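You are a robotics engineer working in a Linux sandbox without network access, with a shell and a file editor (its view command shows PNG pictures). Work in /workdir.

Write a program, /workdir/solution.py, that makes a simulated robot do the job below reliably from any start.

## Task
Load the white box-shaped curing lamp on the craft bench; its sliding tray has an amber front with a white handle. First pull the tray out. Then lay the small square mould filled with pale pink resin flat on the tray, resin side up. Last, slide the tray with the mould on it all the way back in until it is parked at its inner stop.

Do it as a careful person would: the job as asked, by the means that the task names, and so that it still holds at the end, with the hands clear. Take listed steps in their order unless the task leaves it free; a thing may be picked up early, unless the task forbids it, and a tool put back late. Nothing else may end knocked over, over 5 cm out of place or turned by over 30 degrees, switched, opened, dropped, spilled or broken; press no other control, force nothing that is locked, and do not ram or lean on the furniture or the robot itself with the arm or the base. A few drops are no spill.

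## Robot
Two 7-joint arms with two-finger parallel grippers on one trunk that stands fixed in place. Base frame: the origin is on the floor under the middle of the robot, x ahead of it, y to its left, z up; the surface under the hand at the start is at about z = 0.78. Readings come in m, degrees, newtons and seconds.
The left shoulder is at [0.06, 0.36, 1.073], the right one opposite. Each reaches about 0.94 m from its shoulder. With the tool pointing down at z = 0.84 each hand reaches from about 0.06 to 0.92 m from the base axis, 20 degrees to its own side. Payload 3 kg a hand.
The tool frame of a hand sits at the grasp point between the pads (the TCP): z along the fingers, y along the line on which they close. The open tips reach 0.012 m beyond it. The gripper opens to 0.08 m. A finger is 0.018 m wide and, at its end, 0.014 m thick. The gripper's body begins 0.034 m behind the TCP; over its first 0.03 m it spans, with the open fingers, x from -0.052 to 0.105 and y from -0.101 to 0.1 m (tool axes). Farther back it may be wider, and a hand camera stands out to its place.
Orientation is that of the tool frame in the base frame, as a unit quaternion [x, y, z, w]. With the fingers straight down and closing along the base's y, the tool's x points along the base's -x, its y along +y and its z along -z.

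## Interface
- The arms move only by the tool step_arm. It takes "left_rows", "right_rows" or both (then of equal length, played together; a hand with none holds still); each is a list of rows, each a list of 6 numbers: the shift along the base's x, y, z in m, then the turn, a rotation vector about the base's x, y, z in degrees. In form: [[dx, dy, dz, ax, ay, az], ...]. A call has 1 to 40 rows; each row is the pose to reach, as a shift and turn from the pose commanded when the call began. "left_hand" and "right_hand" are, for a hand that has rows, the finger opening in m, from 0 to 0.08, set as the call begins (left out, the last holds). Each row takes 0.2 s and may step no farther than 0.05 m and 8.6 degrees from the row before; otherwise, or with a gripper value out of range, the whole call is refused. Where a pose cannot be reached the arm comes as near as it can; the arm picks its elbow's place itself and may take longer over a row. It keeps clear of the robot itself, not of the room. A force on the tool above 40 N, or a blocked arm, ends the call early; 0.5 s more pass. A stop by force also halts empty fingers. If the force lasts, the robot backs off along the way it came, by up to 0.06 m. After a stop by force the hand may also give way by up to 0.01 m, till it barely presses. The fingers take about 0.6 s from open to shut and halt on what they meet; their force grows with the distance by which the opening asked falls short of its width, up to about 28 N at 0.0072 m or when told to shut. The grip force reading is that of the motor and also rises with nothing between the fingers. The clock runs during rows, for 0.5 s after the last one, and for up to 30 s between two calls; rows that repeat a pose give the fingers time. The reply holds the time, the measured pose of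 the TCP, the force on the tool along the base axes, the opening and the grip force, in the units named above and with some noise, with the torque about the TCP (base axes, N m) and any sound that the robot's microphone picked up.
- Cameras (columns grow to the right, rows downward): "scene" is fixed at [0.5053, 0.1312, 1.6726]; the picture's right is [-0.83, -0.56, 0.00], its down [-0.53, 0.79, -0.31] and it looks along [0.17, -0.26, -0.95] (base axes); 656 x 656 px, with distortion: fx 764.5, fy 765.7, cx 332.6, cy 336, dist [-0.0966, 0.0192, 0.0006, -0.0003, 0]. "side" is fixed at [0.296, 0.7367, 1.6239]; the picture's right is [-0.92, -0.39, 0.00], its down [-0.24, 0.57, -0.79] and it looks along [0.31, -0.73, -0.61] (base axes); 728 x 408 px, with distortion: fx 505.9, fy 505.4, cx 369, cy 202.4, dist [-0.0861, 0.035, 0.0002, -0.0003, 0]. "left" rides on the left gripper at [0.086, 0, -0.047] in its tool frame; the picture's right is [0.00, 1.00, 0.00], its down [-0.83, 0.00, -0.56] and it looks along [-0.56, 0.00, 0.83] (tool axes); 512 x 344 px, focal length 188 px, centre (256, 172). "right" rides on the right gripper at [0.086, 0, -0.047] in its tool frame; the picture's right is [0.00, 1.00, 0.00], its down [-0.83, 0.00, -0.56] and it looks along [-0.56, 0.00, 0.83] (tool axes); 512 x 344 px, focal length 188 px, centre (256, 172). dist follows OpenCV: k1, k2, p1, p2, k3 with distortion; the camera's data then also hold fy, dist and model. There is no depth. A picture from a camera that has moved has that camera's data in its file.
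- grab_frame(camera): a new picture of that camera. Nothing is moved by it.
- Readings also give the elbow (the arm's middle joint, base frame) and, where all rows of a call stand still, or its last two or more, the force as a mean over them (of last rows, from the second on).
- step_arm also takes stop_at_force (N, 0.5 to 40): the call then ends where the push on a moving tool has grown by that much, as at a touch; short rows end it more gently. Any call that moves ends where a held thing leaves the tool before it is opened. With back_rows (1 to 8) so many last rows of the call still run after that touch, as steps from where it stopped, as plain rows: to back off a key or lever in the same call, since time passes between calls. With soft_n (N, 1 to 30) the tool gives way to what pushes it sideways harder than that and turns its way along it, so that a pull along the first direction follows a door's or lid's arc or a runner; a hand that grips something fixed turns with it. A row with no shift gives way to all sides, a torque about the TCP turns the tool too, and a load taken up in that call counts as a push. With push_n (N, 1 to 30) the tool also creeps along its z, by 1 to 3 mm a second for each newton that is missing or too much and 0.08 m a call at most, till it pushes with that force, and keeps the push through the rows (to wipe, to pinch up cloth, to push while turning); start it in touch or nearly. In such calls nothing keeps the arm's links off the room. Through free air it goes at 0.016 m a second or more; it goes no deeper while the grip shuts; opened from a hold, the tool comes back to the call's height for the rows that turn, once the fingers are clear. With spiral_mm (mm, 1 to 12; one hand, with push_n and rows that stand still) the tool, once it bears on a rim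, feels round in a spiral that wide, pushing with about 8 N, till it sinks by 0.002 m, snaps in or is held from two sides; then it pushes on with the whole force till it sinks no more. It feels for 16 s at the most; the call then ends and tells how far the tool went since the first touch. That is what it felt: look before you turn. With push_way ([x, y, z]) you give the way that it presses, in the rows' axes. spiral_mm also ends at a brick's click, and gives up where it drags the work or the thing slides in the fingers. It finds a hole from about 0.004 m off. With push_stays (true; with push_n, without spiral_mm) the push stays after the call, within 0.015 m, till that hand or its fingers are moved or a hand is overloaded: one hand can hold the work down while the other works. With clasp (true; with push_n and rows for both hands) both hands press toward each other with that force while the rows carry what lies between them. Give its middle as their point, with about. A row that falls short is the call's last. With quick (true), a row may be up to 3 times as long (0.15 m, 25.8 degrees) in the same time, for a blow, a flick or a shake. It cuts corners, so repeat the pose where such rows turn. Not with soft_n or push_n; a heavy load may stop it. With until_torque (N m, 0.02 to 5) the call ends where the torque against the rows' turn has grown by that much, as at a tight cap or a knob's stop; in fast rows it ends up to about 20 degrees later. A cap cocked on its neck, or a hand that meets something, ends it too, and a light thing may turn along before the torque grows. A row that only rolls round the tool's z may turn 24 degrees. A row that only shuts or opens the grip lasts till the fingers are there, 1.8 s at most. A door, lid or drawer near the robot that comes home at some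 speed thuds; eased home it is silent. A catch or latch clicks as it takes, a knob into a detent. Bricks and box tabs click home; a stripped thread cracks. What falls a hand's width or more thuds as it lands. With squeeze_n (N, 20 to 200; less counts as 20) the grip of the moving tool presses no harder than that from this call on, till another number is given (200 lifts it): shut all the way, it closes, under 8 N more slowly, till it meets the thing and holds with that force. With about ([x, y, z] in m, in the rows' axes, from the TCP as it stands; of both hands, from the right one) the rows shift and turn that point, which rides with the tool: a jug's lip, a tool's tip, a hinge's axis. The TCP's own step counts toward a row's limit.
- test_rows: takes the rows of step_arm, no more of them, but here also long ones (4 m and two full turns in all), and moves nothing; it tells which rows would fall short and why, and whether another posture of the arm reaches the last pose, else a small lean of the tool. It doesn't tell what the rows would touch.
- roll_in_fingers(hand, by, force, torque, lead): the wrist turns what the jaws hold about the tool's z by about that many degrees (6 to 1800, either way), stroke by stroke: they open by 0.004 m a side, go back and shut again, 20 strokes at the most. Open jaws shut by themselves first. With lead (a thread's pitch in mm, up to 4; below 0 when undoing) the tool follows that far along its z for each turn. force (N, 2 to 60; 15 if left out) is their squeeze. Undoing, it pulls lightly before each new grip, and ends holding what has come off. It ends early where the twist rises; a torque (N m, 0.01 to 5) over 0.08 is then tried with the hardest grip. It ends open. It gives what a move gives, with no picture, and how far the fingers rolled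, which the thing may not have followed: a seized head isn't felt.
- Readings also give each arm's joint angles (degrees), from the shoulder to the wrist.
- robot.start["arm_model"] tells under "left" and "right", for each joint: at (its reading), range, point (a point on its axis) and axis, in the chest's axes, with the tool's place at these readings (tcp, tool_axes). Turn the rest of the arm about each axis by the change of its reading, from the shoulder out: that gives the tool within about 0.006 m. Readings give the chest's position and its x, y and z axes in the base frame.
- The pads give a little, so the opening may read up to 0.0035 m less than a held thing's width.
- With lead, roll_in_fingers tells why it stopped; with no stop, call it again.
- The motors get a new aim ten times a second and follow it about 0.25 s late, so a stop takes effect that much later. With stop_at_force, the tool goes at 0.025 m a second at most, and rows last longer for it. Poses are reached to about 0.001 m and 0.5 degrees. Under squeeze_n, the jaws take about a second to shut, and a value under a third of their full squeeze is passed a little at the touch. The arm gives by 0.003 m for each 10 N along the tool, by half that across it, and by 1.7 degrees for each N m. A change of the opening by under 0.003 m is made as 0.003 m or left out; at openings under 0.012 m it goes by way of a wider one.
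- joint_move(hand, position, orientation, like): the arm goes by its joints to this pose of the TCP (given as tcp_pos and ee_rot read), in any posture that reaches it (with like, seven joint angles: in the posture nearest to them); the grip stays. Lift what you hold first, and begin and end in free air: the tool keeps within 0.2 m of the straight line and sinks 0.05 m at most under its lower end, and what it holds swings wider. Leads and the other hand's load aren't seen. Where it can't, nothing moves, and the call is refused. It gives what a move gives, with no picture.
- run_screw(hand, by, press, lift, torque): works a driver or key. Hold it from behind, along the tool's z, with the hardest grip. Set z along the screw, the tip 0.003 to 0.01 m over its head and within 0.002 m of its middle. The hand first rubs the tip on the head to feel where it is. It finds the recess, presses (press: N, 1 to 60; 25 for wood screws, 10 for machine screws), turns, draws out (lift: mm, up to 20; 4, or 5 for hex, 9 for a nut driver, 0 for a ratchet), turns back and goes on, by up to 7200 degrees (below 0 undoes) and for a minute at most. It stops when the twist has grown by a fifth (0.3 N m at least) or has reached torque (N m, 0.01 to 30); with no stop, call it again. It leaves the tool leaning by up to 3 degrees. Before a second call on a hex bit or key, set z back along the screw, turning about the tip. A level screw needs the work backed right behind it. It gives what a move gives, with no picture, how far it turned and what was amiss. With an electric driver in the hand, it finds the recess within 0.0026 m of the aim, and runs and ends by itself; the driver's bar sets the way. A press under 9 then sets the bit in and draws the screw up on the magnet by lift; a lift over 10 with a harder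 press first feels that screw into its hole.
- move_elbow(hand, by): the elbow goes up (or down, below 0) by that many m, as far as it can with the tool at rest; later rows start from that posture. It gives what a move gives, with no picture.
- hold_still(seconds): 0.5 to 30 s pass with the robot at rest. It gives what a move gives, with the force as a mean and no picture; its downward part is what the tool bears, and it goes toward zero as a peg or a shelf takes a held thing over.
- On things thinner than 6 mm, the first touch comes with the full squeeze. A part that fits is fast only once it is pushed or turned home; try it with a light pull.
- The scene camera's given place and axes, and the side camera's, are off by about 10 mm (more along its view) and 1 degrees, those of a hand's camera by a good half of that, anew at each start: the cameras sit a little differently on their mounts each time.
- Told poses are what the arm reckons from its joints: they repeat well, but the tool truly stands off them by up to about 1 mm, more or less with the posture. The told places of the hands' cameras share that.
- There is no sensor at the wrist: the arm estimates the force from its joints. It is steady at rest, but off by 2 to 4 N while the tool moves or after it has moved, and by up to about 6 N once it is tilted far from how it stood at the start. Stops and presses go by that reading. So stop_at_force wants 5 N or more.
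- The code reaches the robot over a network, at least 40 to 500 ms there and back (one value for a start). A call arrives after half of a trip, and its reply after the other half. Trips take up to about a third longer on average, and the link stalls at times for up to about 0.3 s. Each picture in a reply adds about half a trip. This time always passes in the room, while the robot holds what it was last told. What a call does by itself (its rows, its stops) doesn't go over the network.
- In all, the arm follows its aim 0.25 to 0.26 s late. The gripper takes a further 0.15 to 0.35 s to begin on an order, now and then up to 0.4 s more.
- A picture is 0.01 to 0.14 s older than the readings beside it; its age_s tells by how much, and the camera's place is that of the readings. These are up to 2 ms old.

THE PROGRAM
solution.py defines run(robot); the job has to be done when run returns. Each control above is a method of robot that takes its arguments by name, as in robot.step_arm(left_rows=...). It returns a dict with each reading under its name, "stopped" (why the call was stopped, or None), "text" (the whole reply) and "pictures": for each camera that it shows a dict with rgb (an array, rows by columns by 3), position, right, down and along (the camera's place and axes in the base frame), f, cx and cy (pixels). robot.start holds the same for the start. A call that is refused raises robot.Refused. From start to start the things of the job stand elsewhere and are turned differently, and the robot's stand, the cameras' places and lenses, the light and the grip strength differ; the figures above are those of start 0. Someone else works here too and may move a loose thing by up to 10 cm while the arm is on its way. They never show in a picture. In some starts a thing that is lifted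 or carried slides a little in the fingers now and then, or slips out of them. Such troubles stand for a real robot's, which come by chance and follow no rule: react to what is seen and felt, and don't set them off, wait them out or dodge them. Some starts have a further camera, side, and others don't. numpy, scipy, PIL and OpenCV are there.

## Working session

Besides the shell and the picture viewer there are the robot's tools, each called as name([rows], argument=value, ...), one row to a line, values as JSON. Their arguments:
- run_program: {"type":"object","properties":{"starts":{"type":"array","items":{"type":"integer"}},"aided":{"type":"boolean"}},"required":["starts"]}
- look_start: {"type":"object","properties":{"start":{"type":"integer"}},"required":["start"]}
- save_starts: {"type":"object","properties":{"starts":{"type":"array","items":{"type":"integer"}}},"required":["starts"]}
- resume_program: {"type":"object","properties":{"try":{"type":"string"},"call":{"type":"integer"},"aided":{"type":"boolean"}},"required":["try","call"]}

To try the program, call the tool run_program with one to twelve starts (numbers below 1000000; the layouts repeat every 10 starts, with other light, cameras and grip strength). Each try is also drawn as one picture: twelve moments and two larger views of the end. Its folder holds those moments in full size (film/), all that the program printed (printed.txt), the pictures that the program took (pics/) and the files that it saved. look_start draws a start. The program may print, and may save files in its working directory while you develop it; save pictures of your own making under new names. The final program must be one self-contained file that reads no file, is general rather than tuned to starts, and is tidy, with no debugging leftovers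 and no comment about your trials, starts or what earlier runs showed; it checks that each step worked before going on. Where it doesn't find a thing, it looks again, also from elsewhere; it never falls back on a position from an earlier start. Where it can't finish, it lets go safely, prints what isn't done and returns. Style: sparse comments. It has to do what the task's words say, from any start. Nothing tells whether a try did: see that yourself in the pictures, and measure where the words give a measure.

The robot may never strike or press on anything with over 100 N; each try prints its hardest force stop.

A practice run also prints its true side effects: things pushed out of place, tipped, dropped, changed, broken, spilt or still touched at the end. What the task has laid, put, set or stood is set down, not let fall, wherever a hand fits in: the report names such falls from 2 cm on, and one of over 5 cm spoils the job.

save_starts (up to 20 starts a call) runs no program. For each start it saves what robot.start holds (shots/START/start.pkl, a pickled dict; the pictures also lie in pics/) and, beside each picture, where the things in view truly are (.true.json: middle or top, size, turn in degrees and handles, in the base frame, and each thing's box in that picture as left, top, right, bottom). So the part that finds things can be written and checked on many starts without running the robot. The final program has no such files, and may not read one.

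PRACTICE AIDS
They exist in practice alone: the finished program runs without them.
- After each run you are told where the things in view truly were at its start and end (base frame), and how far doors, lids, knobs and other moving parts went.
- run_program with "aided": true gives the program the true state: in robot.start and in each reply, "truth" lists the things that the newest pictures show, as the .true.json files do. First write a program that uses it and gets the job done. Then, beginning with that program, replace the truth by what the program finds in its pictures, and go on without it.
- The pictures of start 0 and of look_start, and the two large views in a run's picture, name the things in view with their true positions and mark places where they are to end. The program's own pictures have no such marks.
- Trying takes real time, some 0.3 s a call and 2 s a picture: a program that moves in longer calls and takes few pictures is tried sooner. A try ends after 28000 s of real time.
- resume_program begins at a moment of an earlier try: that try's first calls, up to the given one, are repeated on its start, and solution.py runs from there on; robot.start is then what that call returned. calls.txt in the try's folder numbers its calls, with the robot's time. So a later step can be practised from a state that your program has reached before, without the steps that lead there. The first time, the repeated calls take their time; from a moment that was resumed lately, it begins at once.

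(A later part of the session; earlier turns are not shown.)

run_program(starts=[28,29], aided=true)

```text
start 28: the program ran to its end; ended at 157 s after 93 calls; force stops 0; side effects: none; picture: runs/020_start28/film.png
truly, at the start (base frame, m): curing tray middle [0.944, -0.05, 0.797], slid to 0.0 (shut 0.0, open 0.115); filled resin mould middle [0.554, -0.043, 0.785], turned -21.0 degrees; heart bead board middle [0.702, 0.175, 0.783], turned -76.0 degrees; label roll middle [0.738, 0.268, 0.805], turned -90.0 degrees; label roll middle [0.688, 0.32, 0.805], turned -90.0 degrees; fish bead board middle [0.722, 0.075, 0.783], turned -109.0 degrees; heat press heat dial middle [0.832, 0.176, 0.838], turned to 0.0 degrees (shut 0.0, open 180.0); spent label roll middle [0.698, 0.388, 0.805], turned -90.0 degrees; heat press switch middle [0.824, 0.315, 0.83], turned to -0.0 degrees (shut 0.0, open 20.0); brooch middle [0.692, -0.27, 0.785], turned -90.0 degrees; rubber stamp middle [0.695, -0.36, 0.812], turned -112.0 degrees; bangle middle [0.74, -0.2, 0.786], turned -90.0 degrees; pin back middle [0.71, 0.475, 0.786], turned -90.0 degrees; heat press middle [0.933, 0.24, 0.821], turned -90.0 degrees; ink pad middle [0.78, -0.38, 0.787], turned -81.0 degrees; ultrasonic cleaner start button middle [0.864, -0.328, 0.828], slid to -0.0 (shut 0.0, open 0.002)
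truly, at the end (base frame, m): curing tray middle [0.894, -0.06, 0.797], slid to 0.0147 (shut 0.0, open 0.115); filled resin mould middle [0.554, -0.043, 0.785], turned -21.0 degrees; curing tray bed top [0.915, -0.062, 0.789], turned -96.0 degrees; uv lamp start button middle [0.905, -0.106, 0.865], slid to -0.0 (shut 0.0, open 0.002); uv lamp middle [0.95, -0.065, 0.822], turned -96.0 degrees; fish bead board middle [0.722, 0.075, 0.783], turned -109.0 degrees; bangle middle [0.74, -0.2, 0.786], turned -90.0 degrees; heat press heat dial middle [0.832, 0.176, 0.838], turned to 0.0 degrees (shut 0.0, open 180.0); brooch middle [0.692, -0.27, 0.785], turned -90.0 degrees; heart bead board middle [0.702, 0.175, 0.783], turned -76.0 degrees; ultrasonic cleaner start button middle [0.864, -0.328, 0.828], slid to -0.0 (shut 0.0, open 0.002); ultrasonic cleaner middle [0.94, -0.3, 0.823], turned -90.0 degrees; ultrasonic cleaner lid middle [0.944, -0.3, 0.869], turned to -0.0 degrees (shut 0.0, open 100.0); uv lamp cord middle [1.106, -0.101, 0.808]; heat press middle [0.933, 0.24, 0.821], turned -90.0 degrees; label roll middle [0.738, 0.268, 0.805], turned -90.0 degrees
truly, parts that move: curing tray slides from 0 (shut) to 115 (open) mm: 0 at the start, 0 to 105.8 on the way, 14.7 at the end; heat press heat dial turns from 0 (shut) to 180 (open) degrees: 0 at the start, 0 to 0 on the way, 0 at the end; heat press switch turns from 0 (shut) to 20 (open) degrees: -0 at the start, -0 to -0 on the way, -0 at the end; ultrasonic cleaner start button slides from 0 (shut) to 2 (open) mm: -0 at the start, -0 to -0 on the way, -0 at the end; press lever turns from 0 (shut) to 32 (open) degrees: -0 at the start, -0 to -0 on the way, -0 at the end; ultrasonic cleaner lid turns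 from 0 (shut) to 100 (open) degrees: -0 at the start, -0 to -0 on the way, -0 at the end; uv lamp start button slides from 0 (shut) to 2 (open) mm: -0 at the start, -0 to -0 on the way, -0 at the end

start 29: the program ran to its end; ended at 143 s after 93 calls; force stops 0; side effects: none; picture: runs/020_start29/film.png
truly, at the start (base frame, m): curing tray middle [0.894, 0.0, 0.797], slid to 0.0 (shut 0.0, open 0.115); filled resin mould middle [0.545, -0.102, 0.785], turned 113.0 degrees; rubber stamp middle [0.645, -0.31, 0.812], turned -112.0 degrees; brooch middle [0.642, -0.22, 0.785], turned -90.0 degrees; ink pad middle [0.73, -0.33, 0.787], turned -81.0 degrees; ultrasonic cleaner start button middle [0.814, -0.278, 0.828], slid to -0.0 (shut 0.0, open 0.002); bangle middle [0.69, -0.15, 0.786], turned -90.0 degrees; order card middle [0.69, -0.45, 0.78], turned -90.0 degrees; ultrasonic cleaner lid middle [0.894, -0.25, 0.869], turned to -0.0 degrees (shut 0.0, open 100.0); heart bead board middle [0.652, 0.225, 0.783], turned -76.0 degrees; label roll middle [0.688, 0.318, 0.805], turned -90.0 degrees; label roll middle [0.638, 0.37, 0.805], turned -90.0 degrees; heat press heat dial middle [0.782, 0.226, 0.838], turned to 0.0 degrees (shut 0.0, open 180.0); ultrasonic cleaner middle [0.89, -0.25, 0.823], turned -90.0 degrees; fish bead board middle [0.672, 0.125, 0.783], turned -109.0 degrees; calculator clear key middle [0.639, -0.567, 0.798], slid to -0.0 (shut 0.0, open 0.002)
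truly, at the end (base frame, m): curing tray middle [0.915, -0.004, 0.797], slid to 0.0001 (shut 0.0, open 0.115); filled resin mould middle [0.545, -0.102, 0.785], turned 113.0 degrees; curing tray bed top [0.936, -0.005, 0.789], turned -92.0 degrees; uv lamp start button middle [0.915, -0.049, 0.865], slid to -0.0 (shut 0.0, open 0.002); uv lamp middle [0.956, -0.005, 0.822], turned -92.0 degrees; fish bead board middle [0.672, 0.125, 0.783], turned -109.0 degrees; bangle middle [0.69, -0.15, 0.786], turned -90.0 degrees; heat press heat dial middle [0.782, 0.226, 0.838], turned to 0.0 degrees (shut 0.0, open 180.0); ultrasonic cleaner lid middle [0.894, -0.25, 0.869], turned to -0.0 degrees (shut 0.0, open 100.0); ultrasonic cleaner middle [0.89, -0.25, 0.823], turned -90.0 degrees; uv lamp cord middle [1.089, -0.047, 0.808]; ultrasonic cleaner start button middle [0.814, -0.278, 0.828], slid to -0.0 (shut 0.0, open 0.002); brooch middle [0.642, -0.22, 0.785], turned -90.0 degrees; heart bead board middle [0.652, 0.225, 0.783], turned -76.0 degrees; uv lamp plug middle [1.118, -0.06, 0.91], turned -90.0 degrees; heat press middle [0.883, 0.29, 0.821], turned -90.0 degrees
truly, parts that move: curing tray slides from 0 (shut) to 115 (open) mm: 0 at the start, 0 to 108 on the way, 0.1 at the end; ultrasonic cleaner start button slides from 0 (shut) to 2 (open) mm: -0 at the start, -0 to -0 on the way, -0 at the end; ultrasonic cleaner lid turns from 0 (shut) to 100 (open) degrees: -0 at the start, -0 to -0 on the way, -0 at the end; heat press heat dial turns from 0 (shut) to 180 (open) degrees: 0 at the start, 0 to 0 on the way, 0 at the end; calculator clear key slides from 0 (shut) to 2 (open) mm: -0 at the start, -0 to -0 on the way, -0 at the end; calculator one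 key slides from 0 (shut) to 2 (open) mm: -0 at the start, -0 to -0 on the way, -0 at the end; calculator four key slides from 0 (shut) to 2 (open) mm: -0 at the start, -0 to -0 on the way, -0 at the end; calculator seven key slides from 0 (shut) to 2 (open) mm: -0 at the start, -0 to -0 on the way, -0 at the end
```

```bash
cd /workdir; for d in runs/020*; do echo $d; cat $d/log.txt; done
```

```text
runs/020_start28
== v50     t 19.0 open   0.0 lamp   0.0 [0.985, -0.05, 0.822] -90.0 hz 0.81 [-1.1, -2.5, 1.4]
pull       t 23.6 open 105.8 lamp  -4.4 [0.981, -0.052, 0.822] -91.0 hz 0.81 [5.1, -0.6, 2.5]
eased      t 24.5 open 105.8 lamp  -4.4 [0.981, -0.052, 0.822] -91.0 hz 0.81 [3.4, 0.0, -0.1]
again      t 38.0 open 105.8 lamp  -3.3 [0.981, -0.052, 0.822] -91.0 hz 0.81 [-0.1, -2.8, -0.6]
press      t 39.3 open 105.8 lamp  -3.4 [0.981, -0.052, 0.823] -91.0 hz 0.808 [-2.5, -3.5, 5.5]
push       t 42.3 open   4.4 lamp  -2.4 [0.982, -0.052, 0.822] -91.0 hz 0.81 [-6.5, -2.3, 11.0]
home       t 45.4 open   0.0 lamp  -1.7 [0.983, -0.052, 0.822] -92.0 hz 0.81 [-1.1, -0.1, 1.0]
== v30     t 60.9 open  -0.0 lamp  -1.7 [0.983, -0.052, 0.822] -91.0 hz 0.81 [-1.9, -2.2, -0.8]
pull       t 67.0 open  63.1 lamp -49.5 [0.937, -0.056, 0.822] -93.0 hz 0.81 [2.9, -3.3, -0.5]
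eased      t 67.9 open  63.1 lamp -49.2 [0.937, -0.056, 0.822] -93.0 hz 0.811 [-0.6, -1.5, -1.7]
again      t 83.7 open  63.1 lamp -45.6 [0.939, -0.056, 0.822] -93.0 hz 0.81 [-2.0, -2.4, 0.0]
press      t 85.3 open  63.1 lamp -45.8 [0.938, -0.056, 0.824] -94.0 hz 0.807 [-1.6, -1.5, 7.5]
push       t 88.0 open  62.7 lamp  11.6 [0.996, -0.059, 0.824] -94.0 hz 0.807 [-7.0, -0.4, 10.2]
home       t 97.8 open  -0.0 lamp  13.5 [0.998, -0.059, 0.822] -94.0 hz 0.81 [-4.2, 0.0, 1.7]
== v40x3   t 115.7 open   0.0 lamp  13.8 [0.998, -0.06, 0.822] -93.0 hz 0.811 [-1.9, -0.7, -1.2]
pull       t 119.3 open  12.7 lamp -22.4 [0.964, -0.06, 0.822] -95.0 hz 0.81 [2.4, -3.5, -0.4]
pull       t 121.3 open  16.2 lamp -49.6 [0.938, -0.059, 0.822] -95.0 hz 0.811 [2.2, -1.4, -0.4]
pull       t 123.3 open  17.9 lamp -78.6 [0.909, -0.058, 0.823] -95.0 hz 0.812 [3.1, -2.8, -1.1]
eased      t 124.3 open  18.0 lamp -78.5 [0.909, -0.058, 0.823] -95.0 hz 0.814 [3.3, -4.0, -1.0]
again      t 137.8 open  17.9 lamp -64.3 [0.92, -0.061, 0.822] -95.0 hz 0.81 [-1.2, -2.5, -0.3]
press      t 139.4 open  17.9 lamp -63.5 [0.921, -0.061, 0.822] -95.0 hz 0.81 [-3.3, -4.3, 10.4]
push       t 140.6 open  16.5 lamp -52.9 [0.931, -0.062, 0.822] -96.0 hz 0.81 [-6.1, -1.9, 10.9]
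home       t 146.7 open  14.7 lamp -36.1 [0.948, -0.065, 0.823] -96.0 hz 0.812 [-0.5, -1.0, -1.8]
runs/020_start29
== v50     t 16.7 open  -0.0 lamp   0.0 [0.935, -0.001, 0.822] -90.0 hz 0.81 [-4.8, 0.6, -0.5]
pull       t 20.9 open 106.7 lamp  -1.8 [0.933, -0.001, 0.822] -91.0 hz 0.809 [3.8, 3.0, 2.6]
eased      t 21.8 open 107.1 lamp  -2.0 [0.933, -0.001, 0.822] -91.0 hz 0.81 [1.2, 3.3, 1.3]
again      t 34.2 open 107.0 lamp  -0.9 [0.933, -0.002, 0.822] -91.0 hz 0.81 [-5.3, 4.1, -2.0]
press      t 35.4 open 106.5 lamp  -0.5 [0.933, -0.002, 0.822] -91.0 hz 0.81 [-4.8, 2.5, 6.2]
push       t 38.4 open   3.6 lamp  -0.5 [0.933, -0.002, 0.822] -91.0 hz 0.81 [-6.3, 0.2, 11.7]
home       t 40.9 open  -0.0 lamp  -0.3 [0.933, -0.002, 0.822] -91.0 hz 0.81 [-4.5, 1.3, 0.2]
== v30     t 52.9 open   0.0 lamp  -0.7 [0.933, -0.002, 0.822] -91.0 hz 0.81 [-1.5, 0.3, -1.5]
pull       t 58.5 open 107.9 lamp  -2.1 [0.932, -0.002, 0.822] -91.0 hz 0.81 [4.4, 2.1, 2.4]
eased      t 59.3 open 108.0 lamp  -2.1 [0.932, -0.002, 0.822] -91.0 hz 0.81 [4.0, 2.8, -1.2]
again      t 71.6 open 108.0 lamp  -2.4 [0.932, -0.003, 0.822] -91.0 hz 0.81 [-2.6, 1.6, -0.6]
press      t 72.8 open 108.0 lamp  -2.7 [0.931, -0.003, 0.823] -91.0 hz 0.808 [-5.8, -0.5, 6.2]
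push       t 77.0 open  64.9 lamp  56.8 [0.99, 0.0, 0.824] -90.0 hz 0.807 [-8.7, 3.2, 6.2]
home       t 85.5 open  11.4 lamp  57.3 [0.991, -0.002, 0.822] -90.0 hz 0.81 [-1.6, 1.8, 0.7]
== v40x3   t 101.2 open  11.3 lamp  57.0 [0.991, -0.002, 0.822] -90.0 hz 0.81 [-1.7, 1.7, -2.5]
pull       t 104.5 open  27.4 lamp  24.9 [0.96, -0.003, 0.822] -91.0 hz 0.81 [2.8, 2.6, 5.2]
pull       t 106.0 open  33.8 lamp   0.7 [0.936, -0.004, 0.822] -92.0 hz 0.81 [3.0, 0.7, 2.1]
pull       t 107.7 open  45.6 lamp -20.1 [0.915, -0.006, 0.822] -92.0 hz 0.81 [1.1, 0.6, 1.3]
eased      t 109.2 open  45.6 lamp -19.9 [0.915, -0.006, 0.822] -92.0 hz 0.811 [-1.3, 0.0, -3.1]
again      t 122.4 open  45.6 lamp -18.6 [0.916, -0.006, 0.822] -92.0 hz 0.81 [-1.9, 1.2, -1.4]
press      t 123.8 open  45.5 lamp -17.7 [0.916, -0.005, 0.822] -92.0 hz 0.81 [-2.5, -1.1, 9.3]
push       t 125.7 open  44.2 lamp  20.9 [0.955, -0.004, 0.822] -92.0 hz 0.81 [-7.8, 2.1, 9.8]
home       t 135.1 open   0.2 lamp  22.4 [0.956, -0.005, 0.822] -92.0 hz 0.81 [-1.6, 3.3, -0.6]
```

```bash
cd /workdir && cat dev/part2.py
```

```text
class Trouble(Exception):
    """A step didn't work out."""


def attitude(tilt, yaw):
    """Fingers leaning forward by tilt degrees toward yaw, with the camera on the leading side."""
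    s, c = np.sin(np.radians(tilt)), np.cos(np.radians(tilt))
    return Rot.from_euler('z', yaw) * Rot.from_matrix([[c, 0, s], [0, -1, 0], [s, 0, -c]])


def nearest_side(square_yaw, yaw):
    return yaw + (square_yaw - yaw + np.pi / 4) % (np.pi / 2) - np.pi / 4


class Hand:
    def __init__(self, robot, side):
        self.robot, self.side = robot, side
        self.sign = 1 if side == 'left' else -1
        self.note(robot.start)

    def note(self, reply):
        self.pos = np.array(reply[self.side + '_tcp_pos'], float)
        self.rot = Rot.from_quat(reply[self.side + '_ee_rot'])
        self.gap = reply[self.side + '_finger_gap']

    def play(self, rows, grip=None, **options):
        """Runs the rows; returns why they were stopped, if they were."""
        options[self.side + '_rows'] = np.asarray(rows, float).tolist()
        if grip is not None:
            options[self.side + '_hand'] = grip
        reply = self.robot.step_arm(**options)
        self.note(reply)
        return reply['stopped']

    def move(self, rows, grip=None):
        stopped = self.play(rows, grip)
        if stopped:
            raise Trouble(stopped)

    @staticmethod
    def rows(shift, turn=(0, 0, 0), step=0.04):
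        count = int(np.clip(np.ceil(max(np.linalg.norm(shift) / step, np.linalg.norm(turn) / 7)), 1, 40))
        return np.outer(np.arange(1, count + 1) / count, np.r_[shift, turn])

    def rows_to(self, pos, rot=None, step=0.04):
        turn = np.zeros(3) if rot is None else (rot * self.rot.inv()).as_rotvec(degrees=True)
        return self.rows(pos - self.pos, turn, step)

    def shift(self, by, step=0.02):
        self.move(self.rows(by, step=step))

    def rise_to(self, z, step=0.02):
        if self.pos[2] < z - 0.003:
            self.shift([0, 0, z - self.pos[2]], step)

    def lower_to(self, pos):
        self.play(self.rows_to(pos, step=0.002), stop_at_force=6)

    def go(self, pos, rot=None, step=0.04, within=0.02, grip=None):
        for _ in range(3):
            self.move(self.rows_to(pos, rot, step), grip)
            miss = np.linalg.norm(pos - self.pos)
            if miss < within:
                return
        if miss > within + 0.002:
            raise Trouble('the hand fell short of its aim')

    def trace(self, points, rot, step):
        rows = self.rows_to(points[0], rot, step)
        for leg in np.diff(points, axis=0):
            rows = np.r_[rows, rows[-1] + self.rows(leg, step=step)]
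        self.move(rows)

    def reaches(self, pos, rot):
        reply = self.robot.test_rows(**{self.side + '_rows': self.rows_to(pos, rot).tolist()})
        return 'every row' in reply['text']

    def grip(self, opening, **options):
        self.play(np.zeros((5, 6)), opening, **options)

    def look(self):
        return View(self.robot.grab_frame(camera=self.side)['pictures'][self.side], self)


def slab(lo, hi, spacing=0.006):
    axes = [np.linspace(a, b, int((b - a) / spacing) + 2) if b > a else [a] for a, b in zip(lo, hi)]
    return np.stack(np.meshgrid(*axes), -1).reshape(-1, 3)


# The low parts of the open gripper in tool axes: fingers, palm, motor box, camera.
GRIPPER = np.concatenate([
    slab([-0.009, 0.034, -0.034], [0.009, 0.054, 0.012]), slab([-0.009, -0.054, -0.034], [0.009, -0.034, 0.012]),
    slab([-0.03, -0.1, -0.034], [0.03, 0.1, -0.034]), slab([-0.052, -0.05, -0.082], [-0.03, 0.05, -0.045]),
    slab([0.075, -0.03, -0.049], [0.091, 0.03, -0.049]),
])

# Tilts at which the hand fits between the tray's front and the lamp, each with the
# distance from the handle to the TCP that it needs.
SEATS = {20: 0.101, 25: 0.105, 30: 0.111, 35: 0.117}
MOULD_SEAT = 0.096
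HANDLE_TILT = 45
HOVER, HOLD = np.array([-0.03, 0, 0.07]), np.array([0.004, 0, 0.034])
LOW, HIGH = 0.02, 0.071
PULL, PUSH = 1, -1
MOST_DRAG = {PULL: 0.03, PUSH: 0.012}
STEPS = ('pull the tray out', 'lay the mould on the tray', 'slide the tray back in')

Grasp = namedtuple('Grasp', 'tilt yaw lead')


def grasp_point(pose, grasp):
    """Where the TCP holds the mould with the fingertips just clear of what it lies on."""
    tilt = np.radians(grasp.tilt)
    return pose[:3] + grasp.lead * heading(grasp.yaw) + [0, 0, 0.012 * np.cos(tilt) + 0.009 * np.sin(tilt) + 0.002]


def bearing(opening, way):
    """How deep to bear on the handle, and by how many degrees to tip it up.

    The lamp slides about as easily as its tray, so the hand presses it onto the bench:
    the less the farther out the tray is, or the lamp would lean over. A push helps to right it.
    """
    depth = (0.00046 if way == PULL else 0.00072) / (0.025 + max(opening, 0))
    return np.array([min(depth, 0.0075), np.interp(opening, [0.03, 0.09], [0, 5])])


class Job:
    def __init__(self, robot):
        self.robot = robot
        self.hands = {side: Hand(robot, side) for side in ('left', 'right')}
        self.hand = None
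        self.state = np.zeros(STATE_SIZE)
        self.state[LAMP] = [0, 0, BENCH, 0]
        self.spotted = self.calibrated = False
        self.hint = None
        self.holding = None
        self.in_hand = None
        self.blocked = False
        self.borne = np.zeros(2)
        self.home = None
        self.extra_press = self.dragged = 0.0
        self.doubts = 0
        self.lifted = self.laid = self.parked = False
        self.slack = 0.0015

    @property
    def yaw(self):
        return self.state[LAMP][3]

    @property
    def bench(self):
        return self.state[LAMP][2]

    @property
    def opening(self):
        return self.state[OPENING]

    @property
    def tray_is_out(self):
        return self.opening > TRAVEL - (0.006 if self.dragged < 0.015 else 0.014)

    @property
    def inward(self):
        return heading(self.yaw)

    def at_lamp(self, offset):
        return place(offset, self.state[LAMP])

    def at_tray(self, offset):
        """A point given in lamp axes from the bench under the handle."""
        return self.at_lamp(np.add(offset, [HANDLE[0] - self.opening, 0, 0]))

    def from_tray(self, point):
        return unplace(point, self.state[LAMP]) - [HANDLE[0] - self.opening, 0, 0]

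    def fixed_views(self):
        for name in ('scene', 'side'):
            if name in self.robot.start['pictures']:
                yield View(self.robot.grab_frame(camera=name)['pictures'][name])

    def lookouts(self):
        for x in (0.6, 0.42):
            for y in (0.08, 0.33, -0.17):
                yield np.array([x, y * self.hand.sign, self.bench + 0.25])

    def prepare(self):
        """Picks the arm on the side of the work, parks the other and turns the camera forward."""
        views = [View(picture) for picture in self.robot.start['pictures'].values()]
        score, lamp = max((spot_lamp(view, self.state) for view in views), key=lambda found: found[0])
        if score > 1.2:
            self.state[LAMP], self.spotted = lamp, True
        middle = self.state[LAMP][1]
        moulds = [found for view in views for found in spot_moulds(view, self.state)]
        if moulds:
            self.hint = max(moulds, key=lambda found: found[0])[1]
            middle = (middle + self.hint[1]) / 2
        hand, idle = (self.hands[side] for side in (('left', 'right') if middle > 0.06 else ('right', 'left')))
        idle.go(np.array([0.45, 0.42 * idle.sign, BENCH + 0.3]))
        hand.go(np.array([0.55, 0.25 * hand.sign, BENCH + 0.24]), attitude(0, hand.sign * np.pi / 2), grip=0.08)
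        hand.go(np.array([0.55, 0.15 * hand.sign, BENCH + 0.24]), attitude(25, 0))
        self.hand = hand

    def search_lamp(self):
        def views():
            yield from self.fixed_views()
            for spot in self.lookouts():
                if self.hand.reaches(spot, attitude(42, 0)):
                    self.hand.go(spot, attitude(42, 0))
                    yield self.hand.look()
                    yield from self.fixed_views()

        for view in views():
            score, pose = spot_lamp(view, self.state)
            if score > 1.2:
                self.state[LAMP], self.spotted = pose, True
                return
        raise Trouble('the lamp was not found')

    def aim_camera(self, view):
        """The finger pads in the picture tell how the camera is shifted on its mount."""
        self.state[MOUNT] = 0
        shifts = slab([-0.014, -0.014, -0.03], [0.014, 0.014, 0.03], 0.002)
        self.state[:3] = shifts[view.best_shift(PADS, self.state, -shifts @ view.axes, 3.0)]
        self.state = fit([view], PADS, self.state, spread(mount=[0.005] * 3 + [0.003] * 3), (4, 3))

    def survey_lamp(self):
        """Measures the lamp and the tray from above; returns that view."""
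        self.hand.rise_to(self.bench + 0.1)
        for height in (0.16, 0.21) * 2:
            if not self.spotted:
                self.search_lamp()
            self.hand.go(self.at_lamp([-0.145, 0, height]), attitude(42, self.yaw), grip=0.08)
            view = self.hand.look()
            if not self.calibrated:
                self.aim_camera(view)
            score, pose = spot_lamp(view, self.state)
            if score < 1.0:
                self.spotted = height < 0.2
                continue
            self.state[LAMP] = pose
            sigma = spread(lamp=[0.02, 0.02, 0 if self.calibrated else 0.01, 0.05])
            state = fit([view], BODY, self.state, sigma, (8, 8, 5, 3))
            state[OPENING] = 0
            state = scan_opening(view, state, -0.008, TRAVEL + 0.01)
            state = fit([view], BODY + TRAY, state, sigma + spread(opening=0.01), (4, 3, 2))
            if view.confirms(BODY, state) and view.confirms(TRAY, state, 0.4, 8):
                self.state = state
                return view
        self.calibrated = False
        raise Trouble('the lamp could not be measured')

    def hover_at_handle(self, overview=None):
        """Measures lamp and tray from close by; at first, with the overview, the camera's mount too."""
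        self.hand.go(self.at_tray(HOVER), attitude(40, self.yaw), grip=0.08)
        view, prior = self.hand.look(), self.state.copy()
        if self.calibrated:
            views, parts, sigma = [view], BODY + TRAY, spread(lamp=[0.02, 0.02, 0, 0.05], opening=0.005)
        else:
            views, parts, prior[MOUNT] = [view, overview], BODY + TRAY + PADS, 0
            sigma = spread([0.006, 0.006, 0.012] + [0.008] * 3, [0.02, 0.02, 0.01, 0.05], 0.005)
        state = fit(views, parts, self.state, sigma, (8, 5), prior)
        state = fit(views, parts, scan_opening(view, state, -0.01, 0.01), sigma, (5, 3, 2), prior)
        self.calibrated = view.confirms(TRAY, state, 0.45) and view.confirms(BODY + TRAY, state, 0.5)
        if not self.calibrated:
            raise Trouble('the handle is not where it was')
        self.state = state
        if self.home is not None:
            self.note_drag()
            self.home = None
        return view

    def note_drag(self):
        """Bears harder from now on if the lamp has come along with its tray; tells whether it has."""
        before, self.dragged = self.dragged, (self.home - self.state[LAMP][:3]) @ self.inward
        came_along = abs(self.dragged - before) > 0.003
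        self.extra_press = min(self.extra_press + 0.001 * came_along, 0.004)
        return came_along

    def follow_lamp(self, way):
        """With the handle in the fingers, keeps track of the lamp as far as it is in view."""
        view = self.hand.look()
        self.state[OPENING] += HOLD[0] - self.from_tray(self.hand.pos)[0]
        if view.support(BODY, self.state)[1] >= 16:
            shifts = -way * np.arange(-0.003, 0.018, 0.0005)[:, None] * self.inward
            state = self.state.copy()
            state[LAMP][:3] += shifts[view.best_shift(BODY, state, shifts)]
            state = fit([view], BODY, state, spread(lamp=[0.002, 0.002, 0, 0.005]), (8, 5, 3))
            if not view.confirms(BODY, state, 0.3, 8):
                raise Trouble('the lamp is not where it was')
            self.state = state
            self.state[OPENING] += HOLD[0] - self.from_tray(self.hand.pos)[0]
        in_sight = self.laid and way == PUSH and self.opening > 0.08
        if in_sight and self.doubts < 2 and not self.lies_well(self.mould_on_tray(view)):
            self.laid, self.doubts = False, self.doubts + 1
            raise Trouble('the mould has shifted on the tray')

    def take_handle(self):
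        hand = self.hand
        if np.linalg.norm(self.from_tray(hand.pos) - HOVER) > 0.01:
            self.hover_at_handle()
        self.home = self.state[LAMP][:3] + self.dragged * self.inward
        hand.go(self.at_tray(HOLD), attitude(HANDLE_TILT, self.yaw), 0.01, 0.0007)
        self.holding, self.borne = 'handle', np.zeros(2)
        hand.grip(0.0, squeeze_n=200)
        if not 0.054 < hand.gap < 0.064:
            raise Trouble('the handle was missed')

    def stroke(self, way, length, step):
        """Moves the handle while bearing on it."""
        hand, start, outward = self.hand, self.hand.pos, -way * self.inward
        depth, tip = bearing(self.opening + way * length, way) + [self.extra_press, 0] - self.borne
        tip = max(tip, 0)
        hand.move(hand.rows(length * outward - [0, 0, depth], tip * heading(self.yaw + np.pi / 2), step))
        self.borne += depth, tip
        if hand.gap < 0.05:
            raise Trouble('the handle slipped from the fingers')
        if (hand.pos - start) @ outward < length - 0.006:
            raise Trouble('the hand fell short of its aim')

    def overdragged(self, way):
        return way * self.dragged > MOST_DRAG[way]

    def slide_tray(self, way):
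        """Moves the tray to its stop; going on past it takes a dragged lamp back."""
        goal, longest = TRAVEL * (way == PULL), 0.008
        self.take_handle()
        self.stroke(way, 0.0, 0.001)
        for _ in range(20):
            self.follow_lamp(way)
            if self.note_drag():
                longest = 0.008
                self.stroke(way, 0.0, 0.001)
            left = way * (goal - self.opening)
            if left < 0.008:
                beyond = max(-way * self.dragged, 0.0025 * (way == PUSH))
                self.stroke(way, left + beyond, 0.0004)
                self.state[OPENING] = goal
                self.state[LAMP][:3] -= way * beyond * self.inward
                break
            if self.overdragged(way):
                break
            self.stroke(way, min(longest, left - 0.004), 0.003)
            longest = min(longest + 0.004, 0.015)
        self.hand.shift([0, 0, self.borne[0] - 0.0015], 0.001)
        self.let_go()

    def let_go(self):
        held, self.holding, self.in_hand = self.holding, None, None
        if held == 'handle':
            self.hand.grip(0.08)
            self.hand.shift([0, 0, 0.04] - 0.03 * self.inward)
        elif held == 'mould':
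            self.hand.grip(0.068)
            self.hand.shift([0, 0, 0.06], 0.015)

    def on_tray(self, pose):
        x, y, _ = self.from_tray(pose[:3])
        return 0.03 < x < 0.16 and abs(y) < 0.068

    def lies_well(self, pose):
        if pose is None:
            return False
        x, y, _ = self.from_tray(place(SHELL.points, pose)).T
        return x.max() < 0.15 and abs(y).max() < 0.064

    def measure_mould(self, view, pose, reaches=(8, 5, 3, 2)):
        """The mould's fitted pose if its square outline is there, and whether resin shows in it."""
        state = self.state.copy()
        state[MOULD] = pose
        shell = [SHELL._replace(channel='light') if self.on_tray(pose) else SHELL]
        state = fit([view], shell + [RESIN, GLOSS], state, spread(mould=[0.02, 0.02, 0, 0.3]), reaches)
        if not view.confirms(shell, state, 0.55):
            return None, False
        return state[MOULD], view.confirms([RESIN], state, 0.5, 8) or view.confirms([GLOSS], state, 0.6, 8)

    def mould_on_tray(self, view):
        """The pose of the mould if the view shows it lying flat on the tray, resin up."""
        state = self.state.copy()
        state[MOULD] = np.r_[self.at_tray([0.09, 0, BED_Z]), self.yaw]
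        shifts = place(slab([-0.045, -0.066, 0], [0.045, 0.066, 0], 0.0015), [0, 0, 0, self.yaw])
        state[MOULD][:3] += shifts[view.best_shift([RESIN], state, shifts)]
        state = fit([view], [RESIN], state, spread(mould=[0.01, 0.01, 0, 0]), (3, 2))
        shell, options = [SHELL._replace(channel='light')], []
        for turn in np.radians(np.arange(-45, 45, 5)):
            state[MOULD][3] = self.yaw + turn
            options.append((view.support(shell, state)[0], state[MOULD].copy()))
        pose, resin = self.measure_mould(view, max(options, key=lambda option: option[0])[1], (3, 2))
        return pose if resin else None

    def check_tray(self, close_up, overview):
        def views():
            yield from (close_up, overview)
            for offset, tilt in (([-0.03, 0.02, 0.1], 38), ([0.03, 0, 0.11], 32)):
                self.hand.go(self.at_tray(offset), attitude(tilt, self.yaw))
                yield self.hand.look()

        return next((pose for pose in map(self.mould_on_tray, views()) if pose is not None), None)

    def find_mould(self):
        def spots():
            if self.hint is not None:
                yield np.r_[self.hint[:2] - 0.05 * self.inward[:2], self.bench + 0.17]
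            for view in self.fixed_views():
                for _, pose in spot_moulds(view, self.state)[:1]:
                    yield np.r_[pose[:2] - 0.03 * self.inward[:2], self.bench + 0.21]
            yield from self.lookouts()

        rot = attitude(28, self.yaw)
        self.hand.rise_to(self.bench + 0.13)
        for spot in spots():
            if not self.hand.reaches(spot, rot):
                continue
            self.hand.go(spot, rot, grip=0.08)
            view = self.hand.look()
            for score, rough in spot_moulds(view, self.state, spot[:2] - 0.3, spot[:2] + 0.3)[:3]:
                pose, resin = self.measure_mould(view, rough, (4, 3, 2))
                if score > 0.7 and resin:
                    self.hint = pose
                    return pose
        raise Trouble('the mould was not found')

    def fits_in(self, pos, rot, margin=0.003):
        """Whether the open gripper can come straight down to this pose, past the lamp and the tray."""
        x, y, z = unplace(pos + rot.apply(GRIPPER), self.state[LAMP]).T
        out = self.opening
        for near, far, half, top in ((0, 0.15, 0.09, 0.087), (-0.007 - out, -0.003 - out, 0.074, 0.057),
                                     (-0.034 - out, -0.006 - out, 0.03, 0.035), (-out, 0, 0.068, 0.007)):
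            if ((x > near - margin) & (x < far + margin) & (abs(y) < half + margin) & (z < top + margin)).any():
                return False
        return True

    def plan_grasp(self, pose):
        """A grasp that is in reach, keeps off the lamp and also suits the tray."""
        hand, favoured = self.hand, self.yaw + 0.15 * self.hand.sign
        yaws = nearest_side(pose[3], self.yaw) + np.radians([-90, 0, 90])
        yaws = sorted(yaws, key=lambda yaw: abs(yaw - favoured))[:2]
        for yaw in yaws[::-1] if self.blocked else yaws:
            for tilt, seat in SEATS.items():
                grasp = Grasp(tilt, yaw, min(0.008, seat - MOULD_SEAT))
                point, rot = grasp_point(pose, grasp), attitude(tilt, yaw)
                seated = self.at_lamp([HANDLE[0] - TRAVEL + seat + 0.004, 0, 0.025])
                if (self.fits_in(point, rot) and hand.reaches(seated, attitude(tilt, self.yaw))
                        and hand.reaches(point, rot)):
                    return grasp
        return None

    def pick_mould(self, pose, grasp):
        hand = self.hand
        for back, height in ((0.05, 0.07), (0.0, 0.03), (0.0, 0.03), (0.0, 0.03)):
            point, rot = grasp_point(pose, grasp), attitude(grasp.tilt, grasp.yaw)
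            if not self.fits_in(point, rot, 0.001):
                raise Trouble('the mould lies too close to the tray')
            if back and self.on_tray(pose):
                back, height = 0.01, 0.08
            hand.go(point - back * heading(grasp.yaw) + [0, 0, height], rot, grip=0.08)
            before, (pose, _) = pose, self.measure_mould(hand.look(), pose)
            if pose is None:
                raise Trouble('the mould is not where it was')
            self.hint, grasp = pose, grasp._replace(yaw=nearest_side(pose[3], grasp.yaw))
            if not back and np.linalg.norm(pose[:2] - before[:2]) < 0.003:
                break
        point = grasp_point(pose, grasp)
        hand.go(point + [0, 0, 0.014], attitude(grasp.tilt, grasp.yaw), 0.005, grip=0.068)
        hand.lower_to(point)
        if hand.pos[2] > point[2] + 0.003:
            self.blocked = not self.blocked
            raise Trouble('the fingers met something above the mould')
        self.holding = 'mould'
        hand.grip(0.0, squeeze_n=20)
        if not 0.042 < hand.gap < 0.053:
            raise Trouble('the mould was missed')
        self.lifted, self.in_hand = True, np.array([-grasp.lead, 0, pose[2] - hand.pos[2]])
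        in_front = self.from_tray(hand.pos)[0] < -0.05
        hand.rise_to(self.bench + (LOW if in_front else HIGH) - self.in_hand[2], 0.007 if in_front else 0.015)

    def carry(self, tilt, *offsets):
        """Takes the mould, level, along places given from the bench under the handle."""
        self.hand.trace(self.at_tray(np.array(offsets) - self.in_hand), attitude(tilt, self.yaw), 0.02)
        if self.hand.gap < 0.04:
            raise Trouble('the mould slipped from the fingers')

    def lay_mould(self, tilt):
        hand, seat, way = self.hand, SEATS[tilt] + self.in_hand[0], []
        if hand.pos[2] < self.bench + HIGH:
            self.carry(tilt, [-0.06, 0, LOW])
            view = hand.look()
            state = fit([view], TRAY, self.state, spread(lamp=[0.01, 0.01, 0, 0.01]))
            if not view.confirms(TRAY, state, 0.4):
                raise Trouble('the tray is not where it was')
            self.state, way = state, [[-0.04, 0, HIGH]]
        self.carry(tilt, *way, [seat, 0, HIGH], [seat, 0, BED_Z + 0.013])
        hand.lower_to(self.at_tray([seat, 0, BED_Z - 0.001] - self.in_hand))
        self.hint = np.r_[hand.pos, 0]
        self.let_go()

    def clear_mould(self):
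        """Moves the mould away from the tray, which has to go back in for that."""
        self.slide_tray(PUSH)
        pose = self.find_mould()
        grasp = self.plan_grasp(pose)
        if grasp is None:
            raise Trouble('the mould is out of reach')
        self.pick_mould(pose, grasp)
        self.carry(grasp.tilt, [self.opening - TRAVEL - 0.08, 0, self.hand.pos[2] + self.in_hand[2] - self.bench])
        self.put_down()

    def put_down(self):
        """Lets go, after lowering a mould that is still held onto what lies under it."""
        hand = self.hand
        if self.in_hand is not None and hand.gap > 0.04:
            ahead = self.from_tray(hand.pos)[0]
            if ahead > -0.05 and hand.pos[2] > self.bench + HIGH:
                hand.shift((-0.07 - ahead) * self.inward)
            hand.lower_to(np.r_[hand.pos[:2], self.bench - 0.001 - self.in_hand[2]])
        if self.holding == 'mould':
            self.hint = np.r_[hand.pos, 0]
        self.let_go()

    def fetch_mould(self, pose):
        self.hand.rise_to(self.bench + 0.13)
        pose = self.find_mould() if pose is None else pose
        grasp = self.plan_grasp(pose)
        if grasp is not None:
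            self.pick_mould(pose, grasp)
            self.lay_mould(grasp.tilt)
        elif self.on_tray(pose) or np.linalg.norm(self.from_tray(pose[:3]) - [0.06, 0, 0]) > 0.2:
            raise Trouble('the mould is out of reach')
        else:
            self.clear_mould()

    def park_tray(self):
        if self.opening > self.slack:
            self.slide_tray(PULL if self.overdragged(PUSH) and self.opening > 0.008 else PUSH)
            self.hover_at_handle()
        self.parked = self.opening < self.slack
        self.slack = min(self.slack + 0.0005, 0.003)

    def advance(self):
        """Looks at how things stand and does the next step that is open."""
        if self.hand is None:
            self.prepare()
        overview = self.survey_lamp()
        close_up, pose = self.hover_at_handle(overview), None
        if self.lifted and self.opening > TRAVEL - 0.03:
            pose = self.check_tray(close_up, overview)
            self.laid = self.lies_well(pose)
        if self.laid:
            self.park_tray()
        elif not self.tray_is_out:
            self.slide_tray(PUSH if self.overdragged(PULL) else PULL)
        else:
            self.fetch_mould(pose)

    def withdraw(self):
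        if self.hand is not None:
            self.hand.grip(0.08)
            self.hand.rise_to(self.bench + 0.12)
            self.hand.shift([0, 0, 0.08] - 0.12 * self.inward, 0.04)

    def attempt(self, action):
        try:
            action()
        except (Trouble, self.robot.Refused) as trouble:
            print('Setback:', trouble)
            return False
        return True

    def steps_left(self):
        return STEPS[3 if self.parked else 2 if self.laid else int(self.tray_is_out):]


def run(robot):
    job = Job(robot)
    for _ in range(16):
        if not job.attempt(job.advance):
            job.attempt(job.put_down)
        if job.parked:
            break
    job.attempt(job.withdraw)
    left = job.steps_left()
    print('Not done: ' + '; '.join(left) + '.' if left else 'Done.')
```

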